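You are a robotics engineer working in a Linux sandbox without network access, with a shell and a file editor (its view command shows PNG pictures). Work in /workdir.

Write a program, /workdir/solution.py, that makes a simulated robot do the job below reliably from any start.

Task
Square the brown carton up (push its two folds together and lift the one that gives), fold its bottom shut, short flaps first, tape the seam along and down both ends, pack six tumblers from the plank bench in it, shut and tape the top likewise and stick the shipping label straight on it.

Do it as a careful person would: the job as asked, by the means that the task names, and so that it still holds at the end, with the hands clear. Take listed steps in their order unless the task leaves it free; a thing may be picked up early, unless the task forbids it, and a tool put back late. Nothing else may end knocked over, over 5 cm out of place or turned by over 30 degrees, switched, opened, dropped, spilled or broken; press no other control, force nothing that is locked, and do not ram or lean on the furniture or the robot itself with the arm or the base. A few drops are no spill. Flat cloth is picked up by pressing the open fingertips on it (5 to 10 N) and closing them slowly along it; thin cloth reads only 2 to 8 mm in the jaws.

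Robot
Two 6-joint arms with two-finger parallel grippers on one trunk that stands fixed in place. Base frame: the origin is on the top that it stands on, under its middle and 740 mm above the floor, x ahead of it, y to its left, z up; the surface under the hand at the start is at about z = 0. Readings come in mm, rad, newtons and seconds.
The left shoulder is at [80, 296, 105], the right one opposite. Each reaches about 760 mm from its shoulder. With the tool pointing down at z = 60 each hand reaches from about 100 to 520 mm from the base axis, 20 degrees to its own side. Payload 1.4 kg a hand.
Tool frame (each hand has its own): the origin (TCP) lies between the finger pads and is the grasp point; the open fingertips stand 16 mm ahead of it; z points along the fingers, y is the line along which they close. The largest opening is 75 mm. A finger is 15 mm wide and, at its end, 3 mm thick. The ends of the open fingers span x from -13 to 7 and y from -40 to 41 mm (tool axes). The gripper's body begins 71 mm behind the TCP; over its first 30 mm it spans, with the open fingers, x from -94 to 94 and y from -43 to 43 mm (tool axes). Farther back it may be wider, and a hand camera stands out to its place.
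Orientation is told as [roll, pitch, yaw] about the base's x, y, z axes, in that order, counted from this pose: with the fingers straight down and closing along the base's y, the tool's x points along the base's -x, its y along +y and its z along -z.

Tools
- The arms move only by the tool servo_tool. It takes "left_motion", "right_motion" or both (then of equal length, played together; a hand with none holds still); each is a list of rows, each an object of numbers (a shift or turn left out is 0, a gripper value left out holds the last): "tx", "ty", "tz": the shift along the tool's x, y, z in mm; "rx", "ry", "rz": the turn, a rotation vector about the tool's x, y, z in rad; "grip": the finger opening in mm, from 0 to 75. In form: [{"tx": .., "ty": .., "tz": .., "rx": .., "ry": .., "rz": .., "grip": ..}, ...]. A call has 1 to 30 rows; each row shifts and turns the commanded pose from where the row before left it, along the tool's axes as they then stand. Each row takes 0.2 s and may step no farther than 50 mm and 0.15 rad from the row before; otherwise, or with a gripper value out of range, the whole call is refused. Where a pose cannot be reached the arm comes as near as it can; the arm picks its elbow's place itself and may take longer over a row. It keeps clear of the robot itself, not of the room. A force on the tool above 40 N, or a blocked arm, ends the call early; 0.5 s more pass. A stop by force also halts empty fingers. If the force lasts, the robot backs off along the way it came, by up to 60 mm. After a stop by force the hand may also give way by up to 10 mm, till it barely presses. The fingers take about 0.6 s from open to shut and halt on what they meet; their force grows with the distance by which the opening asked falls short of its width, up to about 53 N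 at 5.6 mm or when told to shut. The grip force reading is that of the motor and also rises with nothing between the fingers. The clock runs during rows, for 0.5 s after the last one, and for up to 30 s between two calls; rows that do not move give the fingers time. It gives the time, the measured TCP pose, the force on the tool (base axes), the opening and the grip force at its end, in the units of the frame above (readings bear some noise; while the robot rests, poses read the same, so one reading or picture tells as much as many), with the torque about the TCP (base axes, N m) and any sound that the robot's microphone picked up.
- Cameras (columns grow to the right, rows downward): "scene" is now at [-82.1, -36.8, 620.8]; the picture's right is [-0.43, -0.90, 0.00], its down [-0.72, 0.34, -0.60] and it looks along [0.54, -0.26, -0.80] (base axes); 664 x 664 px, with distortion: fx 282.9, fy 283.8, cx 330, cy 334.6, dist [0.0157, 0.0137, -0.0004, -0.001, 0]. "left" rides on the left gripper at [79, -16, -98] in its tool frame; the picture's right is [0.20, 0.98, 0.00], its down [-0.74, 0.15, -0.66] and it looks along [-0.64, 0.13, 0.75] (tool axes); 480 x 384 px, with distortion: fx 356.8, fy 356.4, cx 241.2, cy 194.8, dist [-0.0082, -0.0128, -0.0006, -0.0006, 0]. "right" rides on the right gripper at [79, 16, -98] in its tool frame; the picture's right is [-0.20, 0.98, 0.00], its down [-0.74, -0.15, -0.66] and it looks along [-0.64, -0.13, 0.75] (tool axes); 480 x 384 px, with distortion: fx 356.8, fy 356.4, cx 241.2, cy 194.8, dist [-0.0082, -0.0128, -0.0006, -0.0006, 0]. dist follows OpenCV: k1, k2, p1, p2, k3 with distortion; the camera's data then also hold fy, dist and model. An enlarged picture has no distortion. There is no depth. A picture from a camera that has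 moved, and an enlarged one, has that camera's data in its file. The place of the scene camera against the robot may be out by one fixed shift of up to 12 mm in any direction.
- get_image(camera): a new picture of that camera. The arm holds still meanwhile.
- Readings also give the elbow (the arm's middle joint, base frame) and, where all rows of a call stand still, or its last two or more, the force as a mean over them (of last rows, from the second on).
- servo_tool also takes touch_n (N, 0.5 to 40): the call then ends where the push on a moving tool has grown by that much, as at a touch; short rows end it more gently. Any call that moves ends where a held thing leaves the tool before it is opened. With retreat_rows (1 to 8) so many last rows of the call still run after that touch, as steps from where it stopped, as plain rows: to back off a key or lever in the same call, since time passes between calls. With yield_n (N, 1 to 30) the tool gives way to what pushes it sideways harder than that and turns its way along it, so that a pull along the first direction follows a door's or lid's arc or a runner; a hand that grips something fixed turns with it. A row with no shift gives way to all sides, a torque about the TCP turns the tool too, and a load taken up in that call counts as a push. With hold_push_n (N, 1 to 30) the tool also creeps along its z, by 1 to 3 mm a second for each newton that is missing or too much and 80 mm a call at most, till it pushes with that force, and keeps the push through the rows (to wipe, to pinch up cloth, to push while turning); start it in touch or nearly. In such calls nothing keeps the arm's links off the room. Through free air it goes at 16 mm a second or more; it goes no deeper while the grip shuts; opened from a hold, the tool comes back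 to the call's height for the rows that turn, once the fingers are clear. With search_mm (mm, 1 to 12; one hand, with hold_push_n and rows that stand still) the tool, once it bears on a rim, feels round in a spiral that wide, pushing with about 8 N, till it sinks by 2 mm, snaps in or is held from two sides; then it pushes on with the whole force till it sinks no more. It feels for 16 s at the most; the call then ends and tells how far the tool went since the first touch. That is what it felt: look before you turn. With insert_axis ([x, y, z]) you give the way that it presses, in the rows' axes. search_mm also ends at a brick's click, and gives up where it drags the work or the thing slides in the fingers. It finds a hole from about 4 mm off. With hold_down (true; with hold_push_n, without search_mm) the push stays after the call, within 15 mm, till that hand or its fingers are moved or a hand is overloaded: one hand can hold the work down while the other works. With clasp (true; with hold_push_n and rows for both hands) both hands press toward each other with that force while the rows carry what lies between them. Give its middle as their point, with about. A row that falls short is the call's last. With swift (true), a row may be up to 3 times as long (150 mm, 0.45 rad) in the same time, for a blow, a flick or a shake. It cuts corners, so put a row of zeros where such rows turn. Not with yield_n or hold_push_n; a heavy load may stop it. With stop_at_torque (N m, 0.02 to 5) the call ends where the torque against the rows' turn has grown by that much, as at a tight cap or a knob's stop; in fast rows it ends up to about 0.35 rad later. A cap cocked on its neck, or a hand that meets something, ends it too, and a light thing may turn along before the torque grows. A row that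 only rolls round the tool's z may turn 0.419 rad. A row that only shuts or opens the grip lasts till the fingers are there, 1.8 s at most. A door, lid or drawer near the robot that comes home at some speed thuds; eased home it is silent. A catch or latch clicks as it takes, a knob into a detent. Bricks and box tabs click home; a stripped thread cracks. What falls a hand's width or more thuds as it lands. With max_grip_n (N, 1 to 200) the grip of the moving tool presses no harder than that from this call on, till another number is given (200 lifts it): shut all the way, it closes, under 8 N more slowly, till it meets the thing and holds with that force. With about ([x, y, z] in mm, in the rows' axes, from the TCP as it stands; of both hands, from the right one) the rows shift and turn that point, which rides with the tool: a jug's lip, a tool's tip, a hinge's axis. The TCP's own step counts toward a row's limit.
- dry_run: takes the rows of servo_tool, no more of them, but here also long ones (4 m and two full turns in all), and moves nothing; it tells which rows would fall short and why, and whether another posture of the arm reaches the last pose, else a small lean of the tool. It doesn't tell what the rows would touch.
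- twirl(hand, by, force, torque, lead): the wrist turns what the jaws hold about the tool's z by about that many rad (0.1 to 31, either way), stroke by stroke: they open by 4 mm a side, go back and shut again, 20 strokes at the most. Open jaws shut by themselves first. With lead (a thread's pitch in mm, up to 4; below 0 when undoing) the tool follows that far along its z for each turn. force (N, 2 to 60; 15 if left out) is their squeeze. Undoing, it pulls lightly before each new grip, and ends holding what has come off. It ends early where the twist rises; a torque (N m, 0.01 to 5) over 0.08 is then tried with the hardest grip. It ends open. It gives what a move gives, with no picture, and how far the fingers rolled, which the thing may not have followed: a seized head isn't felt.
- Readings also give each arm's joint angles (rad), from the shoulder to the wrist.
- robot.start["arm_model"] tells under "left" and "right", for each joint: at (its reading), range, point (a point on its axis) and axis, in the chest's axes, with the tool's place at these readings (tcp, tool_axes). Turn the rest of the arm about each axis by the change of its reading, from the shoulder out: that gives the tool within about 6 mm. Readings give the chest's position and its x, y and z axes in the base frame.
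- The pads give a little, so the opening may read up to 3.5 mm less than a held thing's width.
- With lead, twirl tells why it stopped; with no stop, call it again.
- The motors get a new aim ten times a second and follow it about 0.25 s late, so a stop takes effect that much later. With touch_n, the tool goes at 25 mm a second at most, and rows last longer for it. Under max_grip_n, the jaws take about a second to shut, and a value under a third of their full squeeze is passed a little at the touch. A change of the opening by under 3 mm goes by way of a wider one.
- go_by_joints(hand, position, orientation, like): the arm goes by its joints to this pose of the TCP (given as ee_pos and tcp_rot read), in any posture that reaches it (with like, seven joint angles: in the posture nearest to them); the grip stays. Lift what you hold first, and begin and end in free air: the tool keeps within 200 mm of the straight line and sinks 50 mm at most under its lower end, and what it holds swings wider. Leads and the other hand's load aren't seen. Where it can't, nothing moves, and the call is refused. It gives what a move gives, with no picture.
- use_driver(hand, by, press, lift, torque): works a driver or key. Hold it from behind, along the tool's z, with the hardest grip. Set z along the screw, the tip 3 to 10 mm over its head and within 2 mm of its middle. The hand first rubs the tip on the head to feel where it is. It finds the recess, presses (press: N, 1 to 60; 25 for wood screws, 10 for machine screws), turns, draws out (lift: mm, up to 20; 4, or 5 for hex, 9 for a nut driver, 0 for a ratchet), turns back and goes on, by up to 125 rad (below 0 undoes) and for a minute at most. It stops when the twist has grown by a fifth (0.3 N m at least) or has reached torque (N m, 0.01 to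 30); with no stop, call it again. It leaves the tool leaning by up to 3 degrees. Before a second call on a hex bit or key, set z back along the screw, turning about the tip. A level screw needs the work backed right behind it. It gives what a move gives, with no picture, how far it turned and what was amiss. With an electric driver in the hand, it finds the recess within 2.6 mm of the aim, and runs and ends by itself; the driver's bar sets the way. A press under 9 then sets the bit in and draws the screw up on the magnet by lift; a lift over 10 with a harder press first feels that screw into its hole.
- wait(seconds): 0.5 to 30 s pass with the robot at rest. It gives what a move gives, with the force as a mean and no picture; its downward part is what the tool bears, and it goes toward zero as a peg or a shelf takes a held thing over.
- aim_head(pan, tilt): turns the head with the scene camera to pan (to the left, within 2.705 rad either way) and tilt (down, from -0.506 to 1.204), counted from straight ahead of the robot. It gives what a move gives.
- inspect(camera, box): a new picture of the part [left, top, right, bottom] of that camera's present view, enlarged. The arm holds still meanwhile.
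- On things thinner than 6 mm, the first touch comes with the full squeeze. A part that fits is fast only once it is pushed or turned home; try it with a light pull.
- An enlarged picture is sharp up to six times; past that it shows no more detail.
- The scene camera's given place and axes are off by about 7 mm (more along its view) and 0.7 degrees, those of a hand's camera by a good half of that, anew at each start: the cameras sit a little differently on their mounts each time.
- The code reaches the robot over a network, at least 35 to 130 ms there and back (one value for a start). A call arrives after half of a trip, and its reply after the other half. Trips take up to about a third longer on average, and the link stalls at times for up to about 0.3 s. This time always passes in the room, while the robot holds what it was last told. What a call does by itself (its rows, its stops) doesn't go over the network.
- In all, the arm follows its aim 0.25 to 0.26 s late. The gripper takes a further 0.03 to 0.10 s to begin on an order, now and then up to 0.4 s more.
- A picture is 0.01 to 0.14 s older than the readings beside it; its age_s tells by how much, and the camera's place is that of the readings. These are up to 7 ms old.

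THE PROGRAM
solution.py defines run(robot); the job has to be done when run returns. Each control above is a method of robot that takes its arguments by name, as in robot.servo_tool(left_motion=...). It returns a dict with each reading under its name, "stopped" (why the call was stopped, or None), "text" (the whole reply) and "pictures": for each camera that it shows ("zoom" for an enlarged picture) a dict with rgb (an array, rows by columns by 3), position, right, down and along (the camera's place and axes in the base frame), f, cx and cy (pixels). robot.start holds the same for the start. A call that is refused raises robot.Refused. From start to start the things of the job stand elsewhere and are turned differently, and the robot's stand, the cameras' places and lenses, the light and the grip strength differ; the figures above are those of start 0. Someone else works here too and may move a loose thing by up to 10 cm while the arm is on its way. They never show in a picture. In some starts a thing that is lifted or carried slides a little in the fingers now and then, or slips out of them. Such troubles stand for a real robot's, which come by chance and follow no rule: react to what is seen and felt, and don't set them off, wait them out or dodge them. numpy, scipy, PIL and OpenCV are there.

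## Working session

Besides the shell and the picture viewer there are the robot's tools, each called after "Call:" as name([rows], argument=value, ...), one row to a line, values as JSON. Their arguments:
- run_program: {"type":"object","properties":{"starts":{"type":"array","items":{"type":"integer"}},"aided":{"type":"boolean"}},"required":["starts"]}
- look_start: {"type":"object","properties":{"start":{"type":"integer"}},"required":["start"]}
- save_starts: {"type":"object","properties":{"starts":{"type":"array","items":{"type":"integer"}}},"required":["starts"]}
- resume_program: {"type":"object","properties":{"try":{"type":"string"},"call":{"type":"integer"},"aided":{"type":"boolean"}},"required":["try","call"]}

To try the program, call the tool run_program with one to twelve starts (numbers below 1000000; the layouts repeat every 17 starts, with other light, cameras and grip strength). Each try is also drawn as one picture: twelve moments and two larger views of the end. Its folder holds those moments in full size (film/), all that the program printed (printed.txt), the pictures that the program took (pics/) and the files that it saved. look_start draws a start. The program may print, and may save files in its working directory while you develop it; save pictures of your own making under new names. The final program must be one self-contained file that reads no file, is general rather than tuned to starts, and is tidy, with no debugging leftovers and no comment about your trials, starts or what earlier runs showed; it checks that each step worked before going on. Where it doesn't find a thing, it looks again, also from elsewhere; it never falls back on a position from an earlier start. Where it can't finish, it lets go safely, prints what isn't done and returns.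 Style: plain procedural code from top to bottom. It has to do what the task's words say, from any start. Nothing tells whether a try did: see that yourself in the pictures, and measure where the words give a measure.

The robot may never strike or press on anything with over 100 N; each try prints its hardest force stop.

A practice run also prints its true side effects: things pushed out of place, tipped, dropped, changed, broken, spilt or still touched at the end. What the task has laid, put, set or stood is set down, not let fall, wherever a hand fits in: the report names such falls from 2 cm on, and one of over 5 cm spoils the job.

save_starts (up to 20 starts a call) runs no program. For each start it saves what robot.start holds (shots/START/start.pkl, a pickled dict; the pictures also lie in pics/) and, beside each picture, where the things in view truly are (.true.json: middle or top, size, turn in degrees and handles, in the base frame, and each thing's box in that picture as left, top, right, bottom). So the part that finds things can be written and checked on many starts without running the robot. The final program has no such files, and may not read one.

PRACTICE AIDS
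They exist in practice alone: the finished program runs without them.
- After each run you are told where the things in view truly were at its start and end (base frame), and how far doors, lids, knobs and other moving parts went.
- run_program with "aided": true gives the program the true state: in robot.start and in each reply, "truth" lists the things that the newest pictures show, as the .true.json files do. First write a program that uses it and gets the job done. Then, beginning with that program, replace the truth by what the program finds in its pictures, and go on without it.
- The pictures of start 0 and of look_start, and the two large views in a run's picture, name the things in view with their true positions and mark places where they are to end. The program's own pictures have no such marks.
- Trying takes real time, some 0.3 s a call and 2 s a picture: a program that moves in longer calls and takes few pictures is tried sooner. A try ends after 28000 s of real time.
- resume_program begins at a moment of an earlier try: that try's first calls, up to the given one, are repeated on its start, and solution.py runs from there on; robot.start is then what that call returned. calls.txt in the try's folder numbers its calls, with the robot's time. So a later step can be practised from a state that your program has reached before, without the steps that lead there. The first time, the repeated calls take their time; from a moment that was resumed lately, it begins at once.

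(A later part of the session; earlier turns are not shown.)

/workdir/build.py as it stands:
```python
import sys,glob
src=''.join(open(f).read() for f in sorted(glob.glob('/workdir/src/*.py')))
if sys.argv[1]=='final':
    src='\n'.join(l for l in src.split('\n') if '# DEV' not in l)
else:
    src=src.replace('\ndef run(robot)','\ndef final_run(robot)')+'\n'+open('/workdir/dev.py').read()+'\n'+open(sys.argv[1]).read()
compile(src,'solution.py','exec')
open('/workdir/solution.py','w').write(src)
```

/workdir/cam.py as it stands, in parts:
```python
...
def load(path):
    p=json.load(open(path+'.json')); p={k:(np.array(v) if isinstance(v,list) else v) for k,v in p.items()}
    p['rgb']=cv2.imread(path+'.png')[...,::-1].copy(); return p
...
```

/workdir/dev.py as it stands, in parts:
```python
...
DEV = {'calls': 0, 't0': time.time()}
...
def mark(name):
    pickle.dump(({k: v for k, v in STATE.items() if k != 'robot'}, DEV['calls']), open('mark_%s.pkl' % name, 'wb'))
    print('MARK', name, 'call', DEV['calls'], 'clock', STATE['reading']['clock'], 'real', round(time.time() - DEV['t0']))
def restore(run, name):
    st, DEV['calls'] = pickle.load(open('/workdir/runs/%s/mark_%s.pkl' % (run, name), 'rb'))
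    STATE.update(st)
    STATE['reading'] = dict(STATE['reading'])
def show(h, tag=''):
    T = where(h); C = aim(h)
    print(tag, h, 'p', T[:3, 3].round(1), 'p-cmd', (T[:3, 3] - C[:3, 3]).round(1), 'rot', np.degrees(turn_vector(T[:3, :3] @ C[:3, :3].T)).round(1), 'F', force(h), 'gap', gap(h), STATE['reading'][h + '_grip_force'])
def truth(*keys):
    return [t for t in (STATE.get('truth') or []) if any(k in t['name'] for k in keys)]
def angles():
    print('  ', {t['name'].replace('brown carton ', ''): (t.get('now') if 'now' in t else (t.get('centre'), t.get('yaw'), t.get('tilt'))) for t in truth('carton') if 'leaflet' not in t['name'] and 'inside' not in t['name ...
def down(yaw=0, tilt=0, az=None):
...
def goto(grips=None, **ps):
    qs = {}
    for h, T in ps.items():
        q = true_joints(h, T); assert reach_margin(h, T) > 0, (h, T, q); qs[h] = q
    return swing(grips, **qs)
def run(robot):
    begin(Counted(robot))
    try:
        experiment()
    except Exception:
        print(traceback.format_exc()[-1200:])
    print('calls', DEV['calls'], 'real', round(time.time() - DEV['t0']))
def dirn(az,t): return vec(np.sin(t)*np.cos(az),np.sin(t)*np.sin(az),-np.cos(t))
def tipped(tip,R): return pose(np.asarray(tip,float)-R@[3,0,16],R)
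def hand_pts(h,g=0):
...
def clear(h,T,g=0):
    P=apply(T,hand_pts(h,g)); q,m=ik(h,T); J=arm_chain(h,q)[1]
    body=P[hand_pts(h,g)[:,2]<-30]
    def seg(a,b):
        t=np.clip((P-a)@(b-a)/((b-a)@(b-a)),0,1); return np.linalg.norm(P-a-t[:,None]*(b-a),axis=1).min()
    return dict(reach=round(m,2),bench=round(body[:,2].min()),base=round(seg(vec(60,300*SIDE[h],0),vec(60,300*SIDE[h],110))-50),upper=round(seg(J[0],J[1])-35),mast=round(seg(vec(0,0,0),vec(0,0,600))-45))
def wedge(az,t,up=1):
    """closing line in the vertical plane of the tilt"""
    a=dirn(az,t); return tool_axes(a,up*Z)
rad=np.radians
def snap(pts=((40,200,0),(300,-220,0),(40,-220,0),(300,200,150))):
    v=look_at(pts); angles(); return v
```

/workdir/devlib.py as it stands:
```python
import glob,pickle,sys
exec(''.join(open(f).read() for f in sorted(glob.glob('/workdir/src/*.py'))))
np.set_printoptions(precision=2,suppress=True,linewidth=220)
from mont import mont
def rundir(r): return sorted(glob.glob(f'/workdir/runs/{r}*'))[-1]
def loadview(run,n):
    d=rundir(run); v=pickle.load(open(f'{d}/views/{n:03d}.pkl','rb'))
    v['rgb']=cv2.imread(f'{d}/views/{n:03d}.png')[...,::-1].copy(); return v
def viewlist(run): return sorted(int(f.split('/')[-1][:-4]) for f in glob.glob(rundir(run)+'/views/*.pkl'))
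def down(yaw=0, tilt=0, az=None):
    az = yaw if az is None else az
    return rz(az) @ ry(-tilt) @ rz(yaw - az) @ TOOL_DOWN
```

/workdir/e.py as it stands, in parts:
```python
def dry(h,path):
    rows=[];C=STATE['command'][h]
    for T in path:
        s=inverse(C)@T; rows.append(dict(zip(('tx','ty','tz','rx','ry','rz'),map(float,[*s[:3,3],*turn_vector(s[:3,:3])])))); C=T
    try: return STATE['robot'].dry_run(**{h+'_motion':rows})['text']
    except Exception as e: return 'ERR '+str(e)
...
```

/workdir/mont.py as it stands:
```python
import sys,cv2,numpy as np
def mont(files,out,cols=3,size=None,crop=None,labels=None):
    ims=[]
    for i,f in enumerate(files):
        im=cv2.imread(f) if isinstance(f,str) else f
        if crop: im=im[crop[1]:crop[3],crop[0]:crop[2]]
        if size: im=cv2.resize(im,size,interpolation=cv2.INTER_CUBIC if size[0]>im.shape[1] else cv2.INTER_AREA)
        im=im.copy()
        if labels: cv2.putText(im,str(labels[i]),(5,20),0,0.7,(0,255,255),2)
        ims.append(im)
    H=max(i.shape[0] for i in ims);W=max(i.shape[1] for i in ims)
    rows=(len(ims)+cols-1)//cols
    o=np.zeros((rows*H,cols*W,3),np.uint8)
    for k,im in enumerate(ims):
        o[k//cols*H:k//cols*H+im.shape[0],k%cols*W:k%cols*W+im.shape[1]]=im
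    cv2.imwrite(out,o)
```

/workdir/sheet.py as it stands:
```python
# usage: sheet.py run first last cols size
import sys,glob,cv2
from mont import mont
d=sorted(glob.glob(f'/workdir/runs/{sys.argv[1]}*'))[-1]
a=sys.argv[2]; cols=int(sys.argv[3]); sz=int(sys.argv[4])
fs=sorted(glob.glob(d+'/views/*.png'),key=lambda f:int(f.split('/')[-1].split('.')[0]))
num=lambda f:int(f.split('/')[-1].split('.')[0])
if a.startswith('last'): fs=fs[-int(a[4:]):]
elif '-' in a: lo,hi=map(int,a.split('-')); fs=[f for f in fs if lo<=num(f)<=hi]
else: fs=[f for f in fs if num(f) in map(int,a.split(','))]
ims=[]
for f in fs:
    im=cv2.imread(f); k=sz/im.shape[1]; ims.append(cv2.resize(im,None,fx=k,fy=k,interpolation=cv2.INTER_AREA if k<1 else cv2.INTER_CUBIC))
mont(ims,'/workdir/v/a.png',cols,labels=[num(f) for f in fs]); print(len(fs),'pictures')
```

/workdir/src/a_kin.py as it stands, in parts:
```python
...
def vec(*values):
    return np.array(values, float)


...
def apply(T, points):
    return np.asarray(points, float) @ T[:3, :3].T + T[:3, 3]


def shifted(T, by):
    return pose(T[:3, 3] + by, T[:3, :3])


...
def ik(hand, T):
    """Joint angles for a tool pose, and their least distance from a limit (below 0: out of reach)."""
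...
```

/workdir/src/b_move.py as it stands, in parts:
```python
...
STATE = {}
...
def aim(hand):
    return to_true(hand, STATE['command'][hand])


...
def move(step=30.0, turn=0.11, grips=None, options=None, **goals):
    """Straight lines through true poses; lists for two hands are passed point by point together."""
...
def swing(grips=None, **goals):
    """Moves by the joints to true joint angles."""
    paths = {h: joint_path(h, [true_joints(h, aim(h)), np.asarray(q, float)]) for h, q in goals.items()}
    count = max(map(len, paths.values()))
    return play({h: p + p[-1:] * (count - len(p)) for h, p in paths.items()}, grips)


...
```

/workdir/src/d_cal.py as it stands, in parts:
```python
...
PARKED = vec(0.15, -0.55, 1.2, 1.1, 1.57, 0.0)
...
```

Call:
resume_program(try="009_start2", call=100)

```text
start 2: the program ran to its end; ended at 209 s after 243 calls; force stops 0; side effects: none; picture: runs/013_start2/film.png
truly, at the start (base frame, mm): tumbler middle [269.0, 6.0, 29.0], turned -106.0 degrees; brown carton inside top [144.0, -153.0, 74.0], turned -86.0 degrees; tumbler middle [337.0, 95.0, 29.0], turned -98.0 degrees; tumbler middle [184.0, 84.0, 29.0], turned -82.0 degrees; tumbler middle [309.0, 208.0, 29.0], turned -109.0 degrees; tumbler middle [212.0, 179.0, 29.0], turned -66.0 degrees; tumbler middle [186.0, 9.0, 29.0], turned -96.0 degrees; shipping label middle [384.0, -43.0, 75.0], turned -92.0 degrees; brown carton back top flap middle [275.0, -283.0, 11.0], turned to 0.0 degrees (shut 90.0, open 0.0); carton leaflet middle [591.0, -367.0, 133.0], turned -81.0 degrees; brown carton back wall middle [194.0, -289.0, 11.0], turned to 178.0 degrees (shut 90.0, open 0.0); brown carton front top flap middle [264.0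, -143.0, 2.0], turned to 0.0 degrees (shut 90.0, open 0.0); brown carton left top flap middle [258.0, -114.0, 8.0], turned to 0.0 degrees (shut 90.0, open 0.0); label feeder middle [417.0, -45.0, 38.0], turned -92.0 degrees; red tape gun middle [173.0, -487.0, 29.0], turned 15.0 degrees; brown carton left wall middle [181.0, -120.0, 8.0], turned to 2.0 degrees (shut 90.0, open 0.0)
truly, at the end (base frame, mm): brown carton middle [162.0, 50.0, 2.0], turned -89.0 degrees; brown carton inside top [122.0, 49.0, 74.0], turned -89.0 degrees; tumbler middle [301.0, 434.0, 29.0], turned 2.0 degrees; tumbler middle [217.0, 434.0, 29.0], turned -21.0 degrees; tumbler middle [379.0, 356.0, 29.0], turned -12.0 degrees; tumbler middle [300.0, 357.0, 29.0], turned -37.0 degrees; shipping label middle [384.0, -43.0, 75.0], turned -92.0 degrees; brown carton front top flap middle [243.0, 52.0, 2.0], turned to 0.1 degrees (shut 90.0, open 0.0); brown carton left top flap middle [239.0, 82.0, 8.0], turned to 0.0 degrees (shut 90.0, open 0.0); brown carton left wall middle [161.0, 80.0, 8.0], turned to 2.0 degrees (shut 90.0, open 0.0); brown carton back top flap middle [246.0, -88.0, 11.0], turned to 0.0 degrees (shut 90.0, open 0.0); brown carton back wall middle [165.0, -90.0, 11.0], turned to 178.0 degrees (shut 90.0, open 0.0); brown carton left bottom flap middle [84.0, 78.0, 8.0], turned to 0.0 degrees (shut 90.0, open 0.0); brown carton front bottom flap middle [81.0, 48.0, 2.0], turned to 0.1 degrees (shut 90.0, open 0.0); carton leaflet middle [591.0, -367.0, 133.0], turned -81.0 degrees; brown carton back bottom flap middle [84.0, -92.0, 11.0], turned to 0.0 degrees (shut 90.0, open 0.0)
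truly, parts that move: brown carton back top flap turns from 90 (shut) to 0 (open) degrees: 0 at the start, 0 to 0 on the way, 0 at the end; brown carton back wall turns from 90 (shut) to 0 (open) degrees: 178 at the start, 178 to 178 on the way, 178 at the end; brown carton front top flap turns from 90 (shut) to 0 (open) degrees: 0 at the start, 0 to 0.1 on the way, 0.1 at the end; brown carton left top flap turns from 90 (shut) to 0 (open) degrees: 0 at the start, 0 to 0 on the way, 0 at the end; brown carton left wall turns from 90 (shut) to 0 (open) degrees: 2 at the start, 2 to 2 on the way, 2 at the end; brown carton back bottom flap turns from 90 (shut) to 0 (open) degrees: 0 at the start, 0 to 0 on the way, 0 at the end; brown carton left bottom flap turns from 90 (shut) to 0 (open) degrees: 0 at the start, 0 to 0 on the way, 0 at the end; brown carton front bottom flap turns from 90 (shut) to 0 (open) degrees: 0.1 at the start, 0.1 to 0.1 on the way, 0.1 at the end
every row is in reach
right hand would fall short: row 30 (row 30: the arm would meet the other arm; short by 4.0 mm and 0.0 rad; no clear posture reaches the last pose from here; it does with the tool turned by [0.087, 0.244, 0.052] rad about the base axes)
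calls 343 real 80
```

```bash
cd /workdir; cat > t.py <<'E'
from devlib import *
import re
exec(open('dev.py').read())
D=pickle.load(open(rundir('013')+'/dry.pkl','rb'))
res={}
for kind,h,path,text,poses,gaps in D:
    m=re.search(r'row (\d+): ([^;]*);',text)
    T=path[int(m[1])-1] if m else path[-1]
    if m and int(m[1])<=5: continue
    c=clear(h,T); q=ik(h,T)[0]
    if kind=='other':
        A=apply(T,hand_pts(h)); B=apply(poses['left'],hand_pts('left')); d=np.linalg.norm(A[:,None]-B[None],axis=2)
        i,j=np.unravel_index(d.argmin(),d.shape); val=(round(d.min()),hand_pts(h)[i].round().tolist(),hand_pts('left')[j].round().tolist())
    elif kind=='own': val=(c['base'],c['upper'],round(q[2],2),round(q[1],2))
    else: val=(c['mast'],round(T[2,3]))
    res.setdefault((kind,m[2][-20:] if m else 'free'),[]).append(val)
for k,v in res.items():
    v=sorted(v); print(k,len(v),str(v if k[0]!='other' else [x[0] for x in v]).replace('np.float64','').replace(' ',''))
    if k[0]=='other': print(v[-6:] if k[1]!='free' else v[:6])
E
python3 t.py
```

```text
('own', 'free') 37 [(-2,-2,(2.74),(-0.76)),(6,9,(2.63),(-0.63)),(7,8,(2.56),(-0.8)),(8,10,(2.69),(-1.23)),(9,15,(2.64),(-0.94)),(10,7,(2.57),(-0.74)),(10,18,(2.53),(-0.81)),(11,13,(2.54),(-1.0)),(12,13,(2.53),(-0.69)),(14,11,(2.66),(-1.02)),(14,18,(2.52),(-0.7)),(15,2,(2.65),(-1.11)),(15,17,(2.53),(-0.55)),(15,20,(2.43),(-0.79)),(16,14,(2.51),(-0.67)),(17,23,(2.51),(-0.93)),(18,16,(2.54),(-0.6)),(19,23,(2.44),(-0.87)),(22,15,(2.57),(-1.02)),(24,30,(2.36),(-0.72)),(29,33,(2.42),(-0.83)),(30,13,(2.43),(-0.64)),(32,10,(2.41),(-0.69)),(32,37,(2.51),(-1.27)),(33,18,(2.35),(-0.79)),(33,35,(2.37),(-0.69)),(33,37,(2.38),(-0.78)),(36,13,(2.36),(-0.61)),(38,41,(2.33),(-0.74)),(38,42,(2.33),(-0.78)),(39,28,(2.38),(-0.67)),(39,41,(2.32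),(-0.72)),(40,18,(2.34),(-0.65)),(42,17,(2.32),(-0.64)),(44,18,(2.31),(-0.63)),(44,41,(2.26),(-0.58)),(48,47,(2.27),(-0.69))]
('own', "eet the robot's body") 53 [(-7,9,(2.49),(0.16)),(-5,-1,(2.67),(-0.99)),(-5,2,(2.77),(-0.71)),(-5,15,(2.68),(-0.14)),(-4,-1,(2.7),(-0.44)),(-4,3,(2.7),(0.11)),(-4,8,(2.78),(-0.75)),(-2,-1,(2.47),(-0.68)),(-2,0,(2.8),(-0.82)),(-1,8,(2.66),(-1.17)),(0,-2,(2.57),(-0.52)),(1,2,(2.4),(-0.59)),(1,7,(2.59),(-0.5)),(4,1,(2.42),(-0.42)),(5,-4,(2.53),(0.09)),(5,1,(2.47),(-0.25)),(5,1,(2.48),(-0.25)),(5,3,(2.53),(-0.15)),(5,5,(2.57),(-0.73)),(5,11,(2.41),(0.15)),(6,7,(2.45),(-0.28)),(7,6,(2.69),(-1.2)),(7,8,(2.49),(-0.44)),(8,5,(2.57),(-0.7)),(8,7,(2.75),(-1.17)),(8,8,(2.7),(-0.77)),(8,12,(2.54),(-0.67)),(8,14,(2.7),(-1.04)),(9,11,(2.38),(-0.71)),(9,11,(2.46),(-0.61)),(9,13,(2.43),(-0.71)),(10,8,(2.6),(-0.71)),(10,11,(2.69),(-0.62)),(10,19,(2.73),(-1.39)),(11,-2,(2.61),(0.07)),(11,9,(2.58),(-0.66)),(12,10,(2.55),(-0.46)),(13,11,(2.8),(-1.3)),(15,-8,(2.48),(-0.63)),(15,23,(2.59),(-0.7)),(16,2,(2.39),(-0.33)),(18,14,(2.7),(-0.76)),(19,8,(2.65),(-0.58)),(20,-1,(2.35),(-0.35)),(23,3,(2.27),(-0.46)),(25,1,(2.34),(-0.49)),(28,29,(2.93),(-0.6)),(32,37,(2.63),(-0.3)),(33,-12,(2.6),(0.31)),(39,38,(2.8),(-1.13)),(40,-9,(2.34),(-0.36)),(49,56,(2.58),(-0.34)),(193,186,(2.18),(0.08))]
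('mast', "eet the robot's body") 27 [(-43,95),(-43,160),(-42,121),(-42,189),(-41,131),(-40,74),(-39,146),(-39,193),(-38,156),(-37,106),(-36,55),(-36,80),(-36,87),(-36,217),(-35,43),(-33,132),(-31,56),(-31,125),(-27,82),(-26,58),(-21,202),(-19,73),(-19,175),(-17,47),(-10,27),(-10,57),(-2,23)]
('mast', 'free') 22 [(-43,200),(-43,236),(-42,211),(-40,128),(-39,236),(-38,154),(-38,207),(-37,228),(-36,155),(-36,176),(-36,221),(-35,229),(-33,77),(-31,145),(-30,135),(-29,156),(-29,170),(-22,229),(-11,162),(-7,101),(-3,228),(21,118)]
('other', 'd meet the other arm') 36 [4,5,5,5,5,6,6,8,8,8,9,9,9,9,9,9,10,10,10,10,11,11,11,12,13,15,23,26,26,27,27,30,32,39,44,51]
[(27, [-65.0, -21.0, -190.0], [-92.0, -43.0, -70.0]), (30, [-45.0, 43.0, -95.0], [-92.0, -27.0, -58.0]), (32, [-92.0, -43.0, -95.0], [-45.0, -43.0, -70.0]), (39, [90.0, 31.0, -116.0], [5.0, -43.0, -70.0]), (44, [-74.0, 0.0, -190.0], [-92.0, -43.0, -70.0]), (51, [-45.0, 43.0, -70.0], [-35.0, -7.0, -15.0])]
('other', 'free') 51 [3,3,4,5,5,5,6,6,6,6,6,6,7,7,7,7,7,8,8,8,8,8,8,9,9,9,9,10,11,12,13,13,13,14,16,16,17,18,19,20,20,21,22,22,23,24,26,30,37,38,41]
[(3, [-92.0, 0.0, -70.0], [7.0, -27.0, -58.0]), (3, [-45.0, 43.0, -70.0], [7.0, 0.0, -15.0]), (4, [-4.0, -2.0, 16.0], [-35.0, 0.0, -15.0]), (5, [-92.0, -43.0, -70.0], [90.0, -16.0, -98.0]), (5, [-62.0, 18.0, -42.0], [7.0, 0.0, -70.0]), (5, [-4.0, 2.0, 16.0], [7.0, 7.0, -15.0])]
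```

```bash
cd /workdir
cat > e.py <<'E'
def experiment():
    restore('009_start2','dragged')
    RL=wedge(rad(-72),0.65,-1); RR=wedge(rad(90),0.3,1)
    x=192
    goto({'left':0,'right':0},left=tipped((x,162,70),RL),right=tipped((x,-200,70),RR))
    move(left=tipped((x,160,-6),RL),right=tipped((x,-200,-4),RR),step=10)
    move(left=tipped((x,150,-6),RL),right=tipped((x,-186,-2),RR),step=5); show('left'); show('right')
    snap()
    mark('atfolds')
    arc=lambda a,r: tipped((x,-50-r*np.cos(rad(a)),r*np.sin(rad(a))),RR)
    for a0,a1 in ((0,10),(10,25),(25,50),(50,90)):
        move(right=[arc(a,125) for a in np.linspace(a0,a1,5)],step=6); show('right'); snap()
E
python3 build.py e.py
```

```text
(no output)
```

Call:
resume_program(try="009_start2", call=100, aided=true)

```text
start 2: the program ran to its end; ended at 202 s after 12 calls; force stops 1, the hardest at 40 N; side effects: carton right is still touched; carton right top is still touched; carton left is still touched; picture: runs/014_start2/film.png
truly, at the start (base frame, mm): tumbler middle [269.0, 6.0, 29.0], turned -106.0 degrees; brown carton inside top [144.0, -153.0, 74.0], turned -86.0 degrees; tumbler middle [337.0, 95.0, 29.0], turned -98.0 degrees; tumbler middle [184.0, 84.0, 29.0], turned -82.0 degrees; tumbler middle [309.0, 208.0, 29.0], turned -109.0 degrees; tumbler middle [212.0, 179.0, 29.0], turned -66.0 degrees; tumbler middle [186.0, 9.0, 29.0], turned -96.0 degrees; shipping label middle [384.0, -43.0, 75.0], turned -92.0 degrees; brown carton back top flap middle [275.0, -283.0, 11.0], turned to 0.0 degrees (shut 90.0, open 0.0); carton leaflet middle [591.0, -367.0, 133.0], turned -81.0 degrees; brown carton back wall middle [194.0, -289.0, 11.0], turned to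 178.0 degrees (shut 90.0, open 0.0); brown carton front top flap middle [264.0, -143.0, 2.0], turned to 0.0 degrees (shut 90.0, open 0.0); brown carton left top flap middle [258.0, -114.0, 8.0], turned to 0.0 degrees (shut 90.0, open 0.0); label feeder middle [417.0, -45.0, 38.0], turned -92.0 degrees; red tape gun middle [173.0, -487.0, 29.0], turned 15.0 degrees; brown carton left wall middle [181.0, -120.0, 8.0], turned to 2.0 degrees (shut 90.0, open 0.0)
truly, at the end (base frame, mm): tumbler middle [378.0, 433.0, 29.0], turned -65.0 degrees; tumbler middle [217.0, 434.0, 29.0], turned -21.0 degrees; tumbler middle [300.0, 357.0, 29.0], turned -37.0 degrees; tumbler middle [381.0, 277.0, 29.0], turned -33.0 degrees; shipping label middle [384.0, -43.0, 75.0], turned -92.0 degrees; brown carton left wall middle [168.0, 150.0, 76.0], turned to 85.8 degrees (shut 90.0, open 0.0); brown carton right wall middle [162.0, -54.0, 73.0], turned to 85.8 degrees (shut 90.0, open 0.0); brown carton right top flap middle [239.0, -56.0, 74.0], turned to -0.0 degrees (shut 90.0, open 0.0); brown carton left top flap middle [246.0, 147.0, 76.0], turned to 0.0 degrees (shut 90.0, open 0.0); brown carton back wall middle [165.0, 42.0, 146.0], turned to 94.2 degrees (shut 90.0, open 0.0); brown carton back top flap middle [246.0, 40.0, 147.0], turned to 0.0 degrees (shut 90.0, open 0.0); brown carton left bottom flap middle [91.0, 153.0, 76.0], turned to -0.9 degrees (shut 90.0, open 0.0); brown carton right bottom flap middle [84.0, -52.0, 73.0], turned to -1.4 degrees (shut 90.0, open 0.0); brown carton front bottom flap middle [84.0, 56.0, 3.0], turned to 0.3 degrees (shut 90.0, open 0.0); brown carton back bottom flap middle [83.0, 45.0, 145.0], turned to 1.5 degrees (shut 90.0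, open 0.0); label feeder middle [417.0, -45.0, 38.0], turned -92.0 degrees
truly, parts that move: brown carton back top flap turns from 90 (shut) to 0 (open) degrees: 0 at the start, 0 to 0 on the way, 0 at the end; brown carton back wall turns from 90 (shut) to 0 (open) degrees: 178 at the start, 94.2 to 178 on the way, 94.2 at the end; brown carton front top flap turns from 90 (shut) to 0 (open) degrees: 0 at the start, 0 to 0.7 on the way, 0.7 at the end; brown carton left top flap turns from 90 (shut) to 0 (open) degrees: 0 at the start, 0 to 0 on the way, 0 at the end; brown carton left wall turns from 90 (shut) to 0 (open) degrees: 2 at the start, 2 to 85.8 on the way, 85.8 at the end; brown carton left bottom flap turns from 90 (shut) to 0 (open) degrees: 0 at the start, -0.9 to 0 on the way, -0.9 at the end; brown carton front bottom flap turns from 90 (shut) to 0 (open) degrees: 0.1 at the start, -0.5 to 0.3 on the way, 0.3 at the end; brown carton back bottom flap turns from 90 (shut) to 0 (open) degrees: 0 at the start, 0 to 1.5 on the way, 1.5 at the end
   STOP ['stopped in row 3 (left hand): the force on the tool passed its limit at 40 N (the readings are from after the stop); the commanded pose is now the measured one']
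 left p [191.  165.7  23.7] p-cmd [0. 0. 0.] rot [0. 0. 0.] F [3.  2.6 2.4] gap 0.0 0.0
 right p [ 196.5 -206.7   15.6] p-cmd [0. 0. 0.] rot [0. 0. 0.] F [-1.1  2.5 -0.4] gap 0.0 43.8
   {'brown carton': ([164.0, 42.0, 2.0], -90.0, 0), 'left wall': 2.0, 'left top flap': 0.0, 'back wall': 178.0, 'back top flap': 0.0, 'front top flap': 0.1, 'left bottom flap': 0.0, 'back bottom flap': 0.0}
MARK atfolds call 104 clock 189.5 real 7
 right p [ 188.9 -188.4   31.5] p-cmd [ -6.1 -10.6  -5.5] rot [-2.7  1.   0. ] F [ 0.7 -4.7 -1.6] gap 0.0 43.6
   {'brown carton': ([162.0, 54.0, 6.0], -92.0, 2), 'left wall': 2.0, 'left top flap': 0.0, 'back wall': 178.0, 'back top flap': 0.0, 'front top flap': 0.1, 'left bottom flap': 0.0, 'front bottom flap': 0.1}
 right p [ 188.3 -185.1   59.2] p-cmd [ -6.7 -17.1  -8.9] rot [-4.4  1.3 -0. ] F [ 0.2 -5.9 -2. ] gap 0.0 44.0
   {'brown carton': ([162.0, 54.0, 14.0], -92.0, 7), 'left wall': 2.0, 'left top flap': 0.0, 'back wall': 178.0, 'back top flap': 0.0, 'front top flap': 0.1, 'left bottom flap': 0.0, 'front bottom flap': 0.1}
 right p [ 197.6 -172.9  102.7] p-cmd [  2.6 -37.9  -8.4] rot [-9.5 -2.  -0.1] F [  1.6 -12.9   1.9] gap 0.0 43.7
   {'brown carton': ([166.0, 57.0, 24.0], -90.0, 13), 'left wall': 5.8, 'left top flap': 0.0, 'back wall': 174.2, 'back top flap': 0.0, 'front top flap': 0.1, 'left bottom flap': 0.0, 'front bottom flap': -0.5}
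 right p [194.1 -64.1 140.5] p-cmd [-0.9 -9.4  0.2] rot [-1.2  0.1 -0.5] F [-3.4 -4.6 -1.3] gap 0.0 43.6
   {'left wall': 85.8, 'right wall': 85.8, 'right top flap': -0.0, 'left top flap': 0.0, 'back wall': 94.2, 'back top flap': 0.0, 'left bottom flap': -0.9, 'front top flap': 0.7}
calls 112 real 25
```

```bash
cd /workdir; python3 sheet.py 014 last6 3 500
```

```text
5 pictures
```

View /workdir/v/a.png

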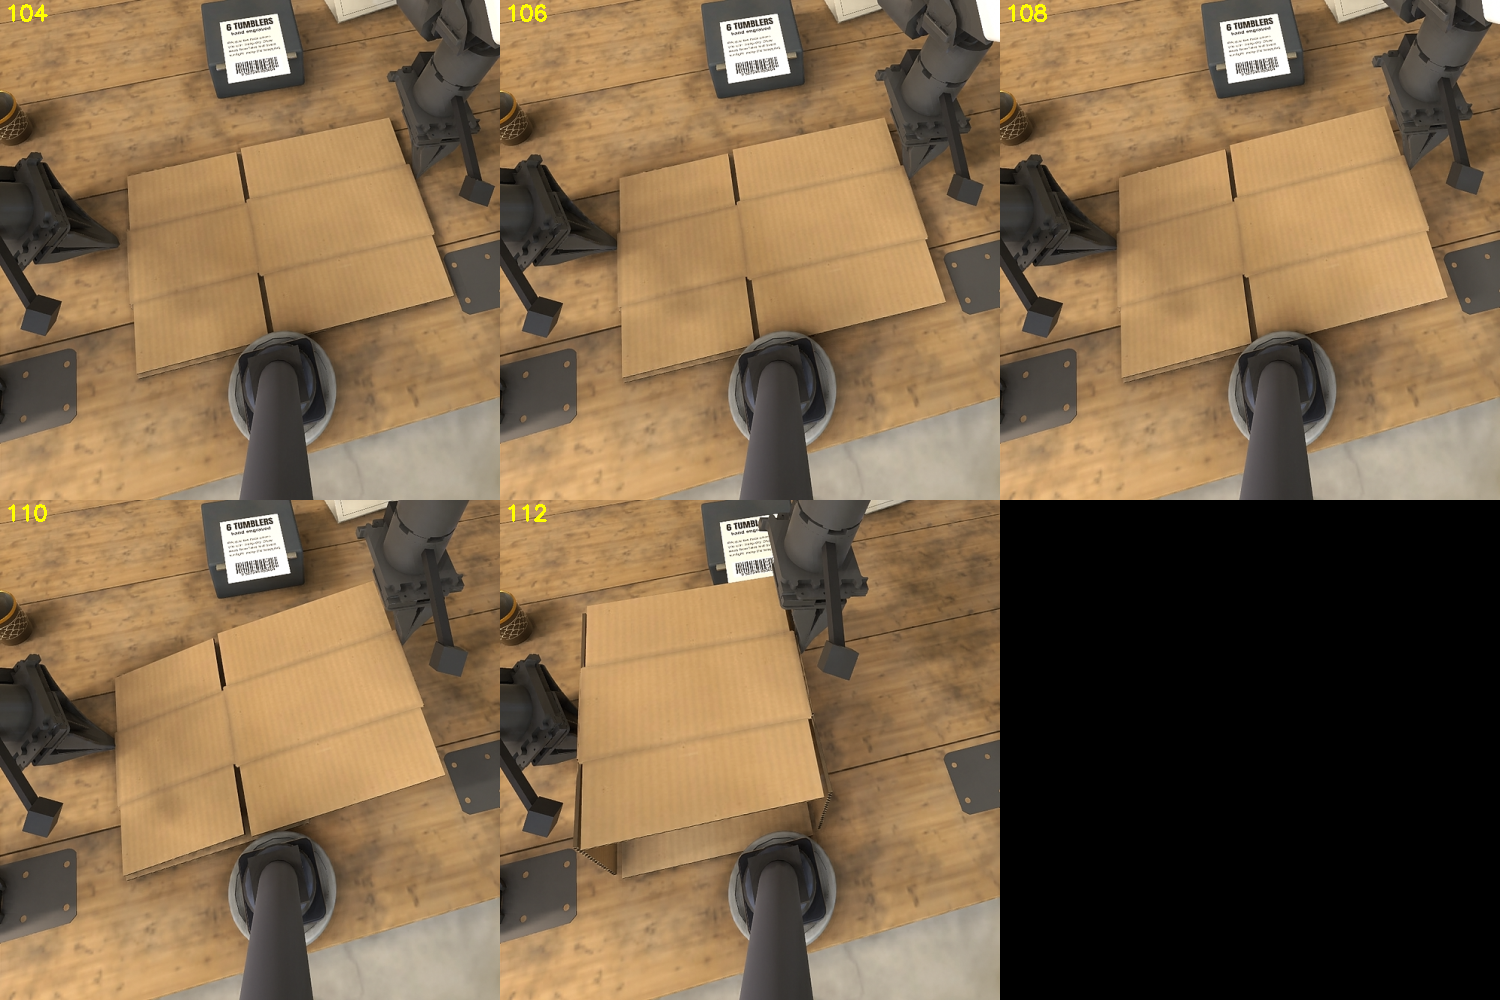

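```bash
cd /workdir; python3 - <<'E'
s=open('dev.py').read()
s=s.replace("    print('calls', DEV['calls'], 'real', round(time.time() - DEV['t0']))","    mark('end')")
s=s.replace("""    print('  ', {t['name'].replace('brown carton ', ''): (t.get('now') if 'now' in t else (t.get('centre'), t.get('yaw'), t.get('tilt'))) for t in truth('carton') if 'leaflet' not in t['name'] and 'inside' not in t['name']})""",
"""    short = lambda n: ''.join({'back': 'K', 'bottom': 'b', 'top': 't', 'flap': '', 'wall': ''}.get(w, w[0].upper()) for w in n.split()[2:]) or 'C'
    print('  ', ' '.join(sorted('%s=%s' % (short(t['name']), t.get('now') if 'now' in t else (t.get('centre') or t.get('top'), t.get('yaw'), t.get('tilt'))) for t in truth('brown carton'))).replace('.0,', ',').replace(', ', ','))""")
open('dev.py','w').write(s)
E
cat > e.py <<'E'
def experiment():
    restore('014_start2','atfolds')
    RL=wedge(rad(-72),0.65,-1); RR=wedge(rad(90),0.3,1)
    x=192
    arc=lambda a,r,dy=0: tipped((x,-50+dy-r*np.cos(rad(a)),r*np.sin(rad(a))),RR)
    move(right=[arc(a,125) for a in np.linspace(0,90,19)],step=8); snap()
    move(right=arc(90,125,-50),step=8); snap()
    STATE['robot'].wait(seconds=10); snap()
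    move(right=arc(90,125,15),step=8); snap(); show('right'); show('left')
    move(right=arc(90,125,-50),step=8); snap()
    move(right=arc(90,125,40),step=8); snap(); show('right'); show('left')
    move(right=arc(90,125,-50),step=8); snap()
E
python3 build.py e.py
```

```text
(no output)
```

Call:
resume_program(try="014_start2", call=104, aided=true)

```text
start 2: the program ran to its end; ended at 223 s after 15 calls; force stops 1, the hardest at 40 N; side effects: carton right is still touched; carton left is still touched; picture: runs/015_start2/film.png
truly, at the start (base frame, mm): tumbler middle [269.0, 6.0, 29.0], turned -106.0 degrees; brown carton inside top [144.0, -153.0, 74.0], turned -86.0 degrees; tumbler middle [337.0, 95.0, 29.0], turned -98.0 degrees; tumbler middle [184.0, 84.0, 29.0], turned -82.0 degrees; tumbler middle [309.0, 208.0, 29.0], turned -109.0 degrees; tumbler middle [212.0, 179.0, 29.0], turned -66.0 degrees; tumbler middle [186.0, 9.0, 29.0], turned -96.0 degrees; shipping label middle [384.0, -43.0, 75.0], turned -92.0 degrees; brown carton back top flap middle [275.0, -283.0, 11.0], turned to 0.0 degrees (shut 90.0, open 0.0); carton leaflet middle [591.0, -367.0, 133.0], turned -81.0 degrees; brown carton back wall middle [194.0, -289.0, 11.0], turned to 178.0 degrees (shut 90.0, open 0.0); brown carton front top flap middle [264.0, -143.0, 2.0], turned to 0.0 degrees (shut 90.0, open 0.0); brown carton left top flap middle [258.0, -114.0, 8.0], turned to 0.0 degrees (shut 90.0, open 0.0); label feeder middle [417.0, -45.0, 38.0], turned -92.0 degrees; red tape gun middle [173.0, -487.0, 29.0], turned 15.0 degrees; brown carton left wall middle [181.0, -120.0, 8.0], turned to 2.0 degrees (shut 90.0, open 0.0)
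truly, at the end (base frame, mm): brown carton middle [168.0, 54.0, 13.0], turned -90.0 degrees; tumbler middle [378.0, 433.0, 29.0], turned -65.0 degrees; tumbler middle [217.0, 434.0, 29.0], turned -21.0 degrees; tumbler middle [300.0, 357.0, 29.0], turned -37.0 degrees; tumbler middle [381.0, 277.0, 29.0], turned -33.0 degrees; shipping label middle [384.0, -43.0, 75.0], turned -92.0 degrees; brown carton right wall middle [166.0, -75.0, 88.0], turned to 61.4 degrees (shut 90.0, open 0.0); brown carton left wall middle [167.0, 128.0, 70.0], turned to 61.4 degrees (shut 90.0, open 0.0); brown carton right top flap middle [243.0, -75.0, 89.0], turned to 0.4 degrees (shut 90.0, open 0.0); brown carton left top flap middle [245.0, 127.0, 72.0], turned to 0.0 degrees (shut 90.0, open 0.0); brown carton back wall middle [165.0, -1.0, 145.0], turned to 118.6 degrees (shut 90.0, open 0.0); brown carton back top flap middle [246.0, -1.0, 147.0], turned to 0.0 degrees (shut 90.0, open 0.0); brown carton left bottom flap middle [90.0, 127.0, 68.0], turned to 1.4 degrees (shut 90.0, open 0.0); brown carton right bottom flap middle [88.0, -75.0, 86.0], turned to -1.4 degrees (shut 90.0, open 0.0); brown carton back bottom flap middle [84.0, 0.0, 143.0], turned to 1.4 degrees (shut 90.0, open 0.0); brown carton front bottom flap middle [87.0, 54.0, 11.0], turned to 0.8 degrees (shut 90.0, open 0.0)
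truly, parts that move: brown carton back top flap turns from 90 (shut) to 0 (open) degrees: 0 at the start, 0 to 0 on the way, 0 at the end; brown carton back wall turns from 90 (shut) to 0 (open) degrees: 178 at the start, 85.8 to 178 on the way, 118.6 at the end; brown carton front top flap turns from 90 (shut) to 0 (open) degrees: 0 at the start, 0 to 1 on the way, 1 at the end; brown carton left top flap turns from 90 (shut) to 0 (open) degrees: 0 at the start, 0 to 0 on the way, 0 at the end; brown carton left wall turns from 90 (shut) to 0 (open) degrees: 2 at the start, 2 to 94.2 on the way, 61.4 at the end; brown carton left bottom flap turns from 90 (shut) to 0 (open) degrees: 0 at the start, -3.3 to 2.5 on the way, 1.4 at the end; brown carton front bottom flap turns from 90 (shut) to 0 (open) degrees: 0.1 at the start, 0.1 to 5.2 on the way, 0.8 at the end; brown carton back bottom flap turns from 90 (shut) to 0 (open) degrees: 0 at the start, 0 to 1.4 on the way, 1.4 at the end
   Ft=1.0 I=([126,54,75.0],-92,None) K=94.9 Kt=0.0 L=85.1 Lb=-0.9 Lt=0.0 R=85.1 Rt=0.0
   C=([167,54,8.0],-91,3) I=([126,59,79.0],-91,None) K=115.8 Kt=0.0 L=64.2 Lb=-0.9 Lt=0.0 R=64.2 Rt=0.0
   C=([167,54,8.0],-91,3) I=([126,59,79.0],-91,None) K=115.9 Kt=0.0 L=64.1 Lb=-0.9 Lt=0.0 R=64.1 Rt=0.0
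   C=([167,54,18.0],-91,8) I=([126,65,88.0],-91,None) K=96.7 L=83.3 Lb=-0.9 Lt=0.0 R=83.3 Rb=-1.4 Rt=0.0
 right p [192.6 -49.4 140.4] p-cmd [-2.4 -9.7  0.1] rot [-0.8  0.6 -0.1] F [-1.1 -4.4 -0.5] gap 0.1 43.6
 left p [192.  169.6  19.8] p-cmd [ 1.   3.9 -3.9] rot [ 1.7 -0.6  0.6] F [-1.1  4.5  3.7] gap 0.0 0.1
   C=([168,55,20.0],-91,10) I=([127,67,90.0],-91,None) K=122.8 Kt=0.0 L=57.2 Lt=0.0 R=57.2 Rb=-1.4 Rt=0.4
   C=([169,53,13.0],-90,5) I=([127,60,84.0],-90,None) K=85.8 L=94.2 Lb=2.5 Lt=0.0 R=94.2 Rb=-1.4 Rt=0.4
 right p [195.  -35.4 137.5] p-cmd [ -0.  -20.6  -2.8] rot [-3.4 -0.2 -0.5] F [-0.2 -7.6 -0.4] gap 0.1 43.8
 left p [192.  169.7  19.8] p-cmd [ 1.   4.  -3.9] rot [ 1.6 -1.   0.2] F [0.1 4.3 2.5] gap 0.0 0.1
   C=([168,54,13.0],-90,6) I=([127,61,83.0],-90,None) K=118.6 Kt=0.0 L=61.4 Lb=1.4 Lt=0.0 R=61.4 Rt=0.4
MARK end call 119 clock 223.2 real 46
```

```bash
cd /workdir; cat > e.py <<'E'
def experiment():
    restore('014_start2','atfolds')
    RL=wedge(rad(-72),0.65,-1); RR=wedge(rad(90),0.3,1)
    x=192
    arc=lambda a,r,dy=0,dz=0,R=RR,x=x: tipped((x,-50+dy-r*np.cos(rad(a)),dz+r*np.sin(rad(a))),R)
    move(right=[arc(a,125) for a in np.linspace(0,90,19)],step=8); snap()
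    move(right=arc(90,125,-130),step=8); snap()
    mark('sprung')
    a0=[t['now'] for t in truth('left wall','right wall')][0]
    RV=wedge(rad(90),0.75,1)
    move({'right':50}) if 0 else None
    move(right=arc(a0,140,-40,40,RV,175),grips={'right':50}); print(clear('right',aim('right'),50))
    move(right=arc(a0,140,10,-12,RV,175),step=8); snap(); show('right')
    move(right=[arc(a,140,18,-24,RV,175) for a in np.linspace(a0,88,6)],step=8); snap(); show('right'); show('left')
    move(left=shifted(aim('left'),vec(20,60,80))); swing(left=PARKED); snap(); show('right')
    mark('vheld')
    for a in (105,120,135):
        move(right=[arc(b,140,18,-24,RV,175) for b in np.linspace(a-15,a,4)],step=8); snap(); show('right')
    move(right=[arc(b,140,-10,10,RV,175) for b in np.linspace(135,60,8)],step=8); snap()
E
python3 build.py e.py
```

```text
(no output)
```

Call:
resume_program(try="014_start2", call=104, aided=true)

```text
start 2: the program ran to its end; ended at 232 s after 22 calls; force stops 1, the hardest at 40 N; side effects: none; picture: runs/016_start2/film.png
truly, at the start (base frame, mm): tumbler middle [269.0, 6.0, 29.0], turned -106.0 degrees; brown carton inside top [144.0, -153.0, 74.0], turned -86.0 degrees; tumbler middle [337.0, 95.0, 29.0], turned -98.0 degrees; tumbler middle [184.0, 84.0, 29.0], turned -82.0 degrees; tumbler middle [309.0, 208.0, 29.0], turned -109.0 degrees; tumbler middle [212.0, 179.0, 29.0], turned -66.0 degrees; tumbler middle [186.0, 9.0, 29.0], turned -96.0 degrees; shipping label middle [384.0, -43.0, 75.0], turned -92.0 degrees; brown carton back top flap middle [275.0, -283.0, 11.0], turned to 0.0 degrees (shut 90.0, open 0.0); carton leaflet middle [591.0, -367.0, 133.0], turned -81.0 degrees; brown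 carton back wall middle [194.0, -289.0, 11.0], turned to 178.0 degrees (shut 90.0, open 0.0); brown carton front top flap middle [264.0, -143.0, 2.0], turned to 0.0 degrees (shut 90.0, open 0.0); brown carton left top flap middle [258.0, -114.0, 8.0], turned to 0.0 degrees (shut 90.0, open 0.0); label feeder middle [417.0, -45.0, 38.0], turned -92.0 degrees; red tape gun middle [173.0, -487.0, 29.0], turned 15.0 degrees; brown carton left wall middle [181.0, -120.0, 8.0], turned to 2.0 degrees (shut 90.0, open 0.0)
truly, at the end (base frame, mm): brown carton middle [209.0, 232.0, 2.0], turned -96.0 degrees; tumbler middle [378.0, 433.0, 29.0], turned -65.0 degrees; brown carton inside top [170.0, 236.0, 74.0], turned -96.0 degrees; tumbler middle [301.0, 434.0, 29.0], turned 2.0 degrees; tumbler middle [217.0, 434.0, 29.0], turned -21.0 degrees; tumbler middle [379.0, 356.0, 29.0], turned -12.0 degrees; tumbler middle [300.0, 357.0, 29.0], turned -37.0 degrees; tumbler middle [381.0, 277.0, 29.0], turned -33.0 degrees; shipping label middle [384.0, -43.0, 75.0], turned -92.0 degrees; brown carton right wall middle [194.0, 72.0, 39.0], turned to 31.6 degrees (shut 90.0, open 0.0); brown carton right top flap middle [271.0, 65.0, 39.0], turned to 0.0 degrees (shut 90.0, open 0.0); brown carton right bottom flap middle [117.0, 80.0, 38.0], turned to -1.3 degrees (shut 90.0, open 0.0); brown carton back wall middle [198.0, 114.0, 79.0], turned to 148.4 degrees (shut 90.0, open 0.0); brown carton back top flap middle [279.0, 106.0, 79.0], turned to 0.0 degrees (shut 90.0, open 0.0); label feeder middle [417.0, -45.0, 38.0], turned -92.0 degrees; brown carton back bottom flap middle [117.0, 122.0, 78.0], turned to 1.3 degrees (shut 90.0, open 0.0)
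truly, parts that move: brown carton back top flap turns from 90 (shut) to 0 (open) degrees: 0 at the start, 0 to 0 on the way, 0 at the end; brown carton back wall turns from 90 (shut) to 0 (open) degrees: 178 at the start, 95.3 to 178 on the way, 148.4 at the end; brown carton front top flap turns from 90 (shut) to 0 (open) degrees: 0 at the start, 0 to 0.8 on the way, 0.8 at the end; brown carton left top flap turns from 90 (shut) to 0 (open) degrees: 0 at the start, 0 to 0 on the way, 0 at the end; brown carton left wall turns from 90 (shut) to 0 (open) degrees: 2 at the start, 2 to 84.7 on the way, 43.3 at the end; brown carton left bottom flap turns from 90 (shut) to 0 (open) degrees: 0 at the start, -2.3 to 0 on the way, -0.8 at the end; brown carton front bottom flap turns from 90 (shut) to 0 (open) degrees: 0.1 at the start, -0.6 to 3.9 on the way, -0.1 at the end; brown carton back bottom flap turns from 90 (shut) to 0 (open) degrees: 0 at the start, 0 to 1.4 on the way, 1.3 at the end
   Ft=0.8 I=([125,54,75.0],-92,None) K=95.3 Kt=0.0 L=84.7 Lb=-0.9 Lt=0.0 R=84.7 Rt=0.0
   C=([166,54,2.0],-91,0) Fb=0.5 Ft=0.7 I=([126,55,74.0],-91,None) K=149.0 Kt=0.0 L=31.0 Lb=-0.9 Lt=0.0
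MARK sprung call 109 clock 203.0 real 22
{'reach': np.float64(0.15), 'bench': 124, 'base': 53, 'upper': -5, 'mast': 211}
   C=([166,54,2.0],-91,0) Ft=0.7 I=([126,55,74.0],-91,None) K=149.4 Kt=0.0 L=30.6 Lb=-0.9 Lt=0.0 Rb=-1.4
 right p [ 177.  -168.    72.7] p-cmd [-1.   2.9  0.9] rot [ 0.9  0.2 -0.5] F [ 3.3 -3.1  0.9] gap 50.7 0.0
   C=([162,57,6.0],-93,3) I=([123,62,78.0],-93,None) K=118.6 Kt=0.0 L=61.5 Lt=0.0 R=61.4 Rb=-1.4 Rt=-0.0
 right p [169.6 -73.1 132.2] p-cmd [ -8.4 -25.3   4.6] rot [-4.1  1.6 -1.9] F [ -1.  -26.2  14.5] gap 58.1 56.9
 left p [191.7 170.8  19.1] p-cmd [ 0.6  5.1 -4.6] rot [ 2.1 -0.4  0.9] F [-0.9  8.9  6.5] gap 0.0 0.1
   STOP ['stopped in row 4 (right hand): the held thing left the tool; the commanded pose is now the measured one']
   C=([172,109,10.0],-93,5) Fb=0.3 Ft=0.8 I=([132,117,81.0],-93,None) K=136.8 Kb=1.4 Kt=0.0 R=43.2 Rb=-1.4
 right p [173.3 -59.3 129.6] p-cmd [ -4.7 -11.6   1.9] rot [-2.3  0.7 -0.4] F [ 0.7 -0.5  1.3] gap 49.5 0.5
MARK vheld call 117 clock 217.5 real 39
   C=([183,126,9.0],-88,4) Fb=-0.6 Ft=0.8 I=([143,129,81.0],-88,None) K=134.8 Kb=1.4 Kt=0.0 R=45.2 Rb=-1.4
 right p [180.5 -29.3 121. ] p-cmd [  2.5 -22.7  -2. ] rot [-4.  -1.3 -1.6] F [  0.4 -11.1   1.2] gap 50.4 5.4
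   STOP ['stopped in row 4 (right hand): the held thing left the tool; the commanded pose is now the measured one']
   C=([211,154,6.0],-98,2) Fb=-0.1 Ft=0.8 I=([172,162,77.0],-98,None) K=136.9 Kb=1.3 Kt=0.0 R=43.1 Rb=-1.3
 right p [176.8 -16.  114.2] p-cmd [0. 0. 0.] rot [0. 0. 0.] F [0.9 1.1 0.1] gap 49.8 0.3
   C=([209,232,2.0],-96,0) Fb=-0.1 Ft=0.8 I=([170,235,74.0],-96,None) K=143.1 Kb=1.3 Kt=0.0 R=36.9 Rb=-1.3
 right p [177.1  53.   87.2] p-cmd [-0.9 -3.1  0.5] rot [-0.2 -0.1  0.2] F [-0.1 -2.5  1.4] gap 49.8 0.2
   C=([209,232,2.0],-96,0) I=([170,236,74.0],-96,None) K=148.4 Kb=1.3 Kt=0.0 R=31.6 Rb=-1.3 Rt=0.0
MARK end call 126 clock 232.4 real 57
```

```bash
cd /workdir; python3 sheet.py 016 last8 4 420
```

```text
8 pictures
```

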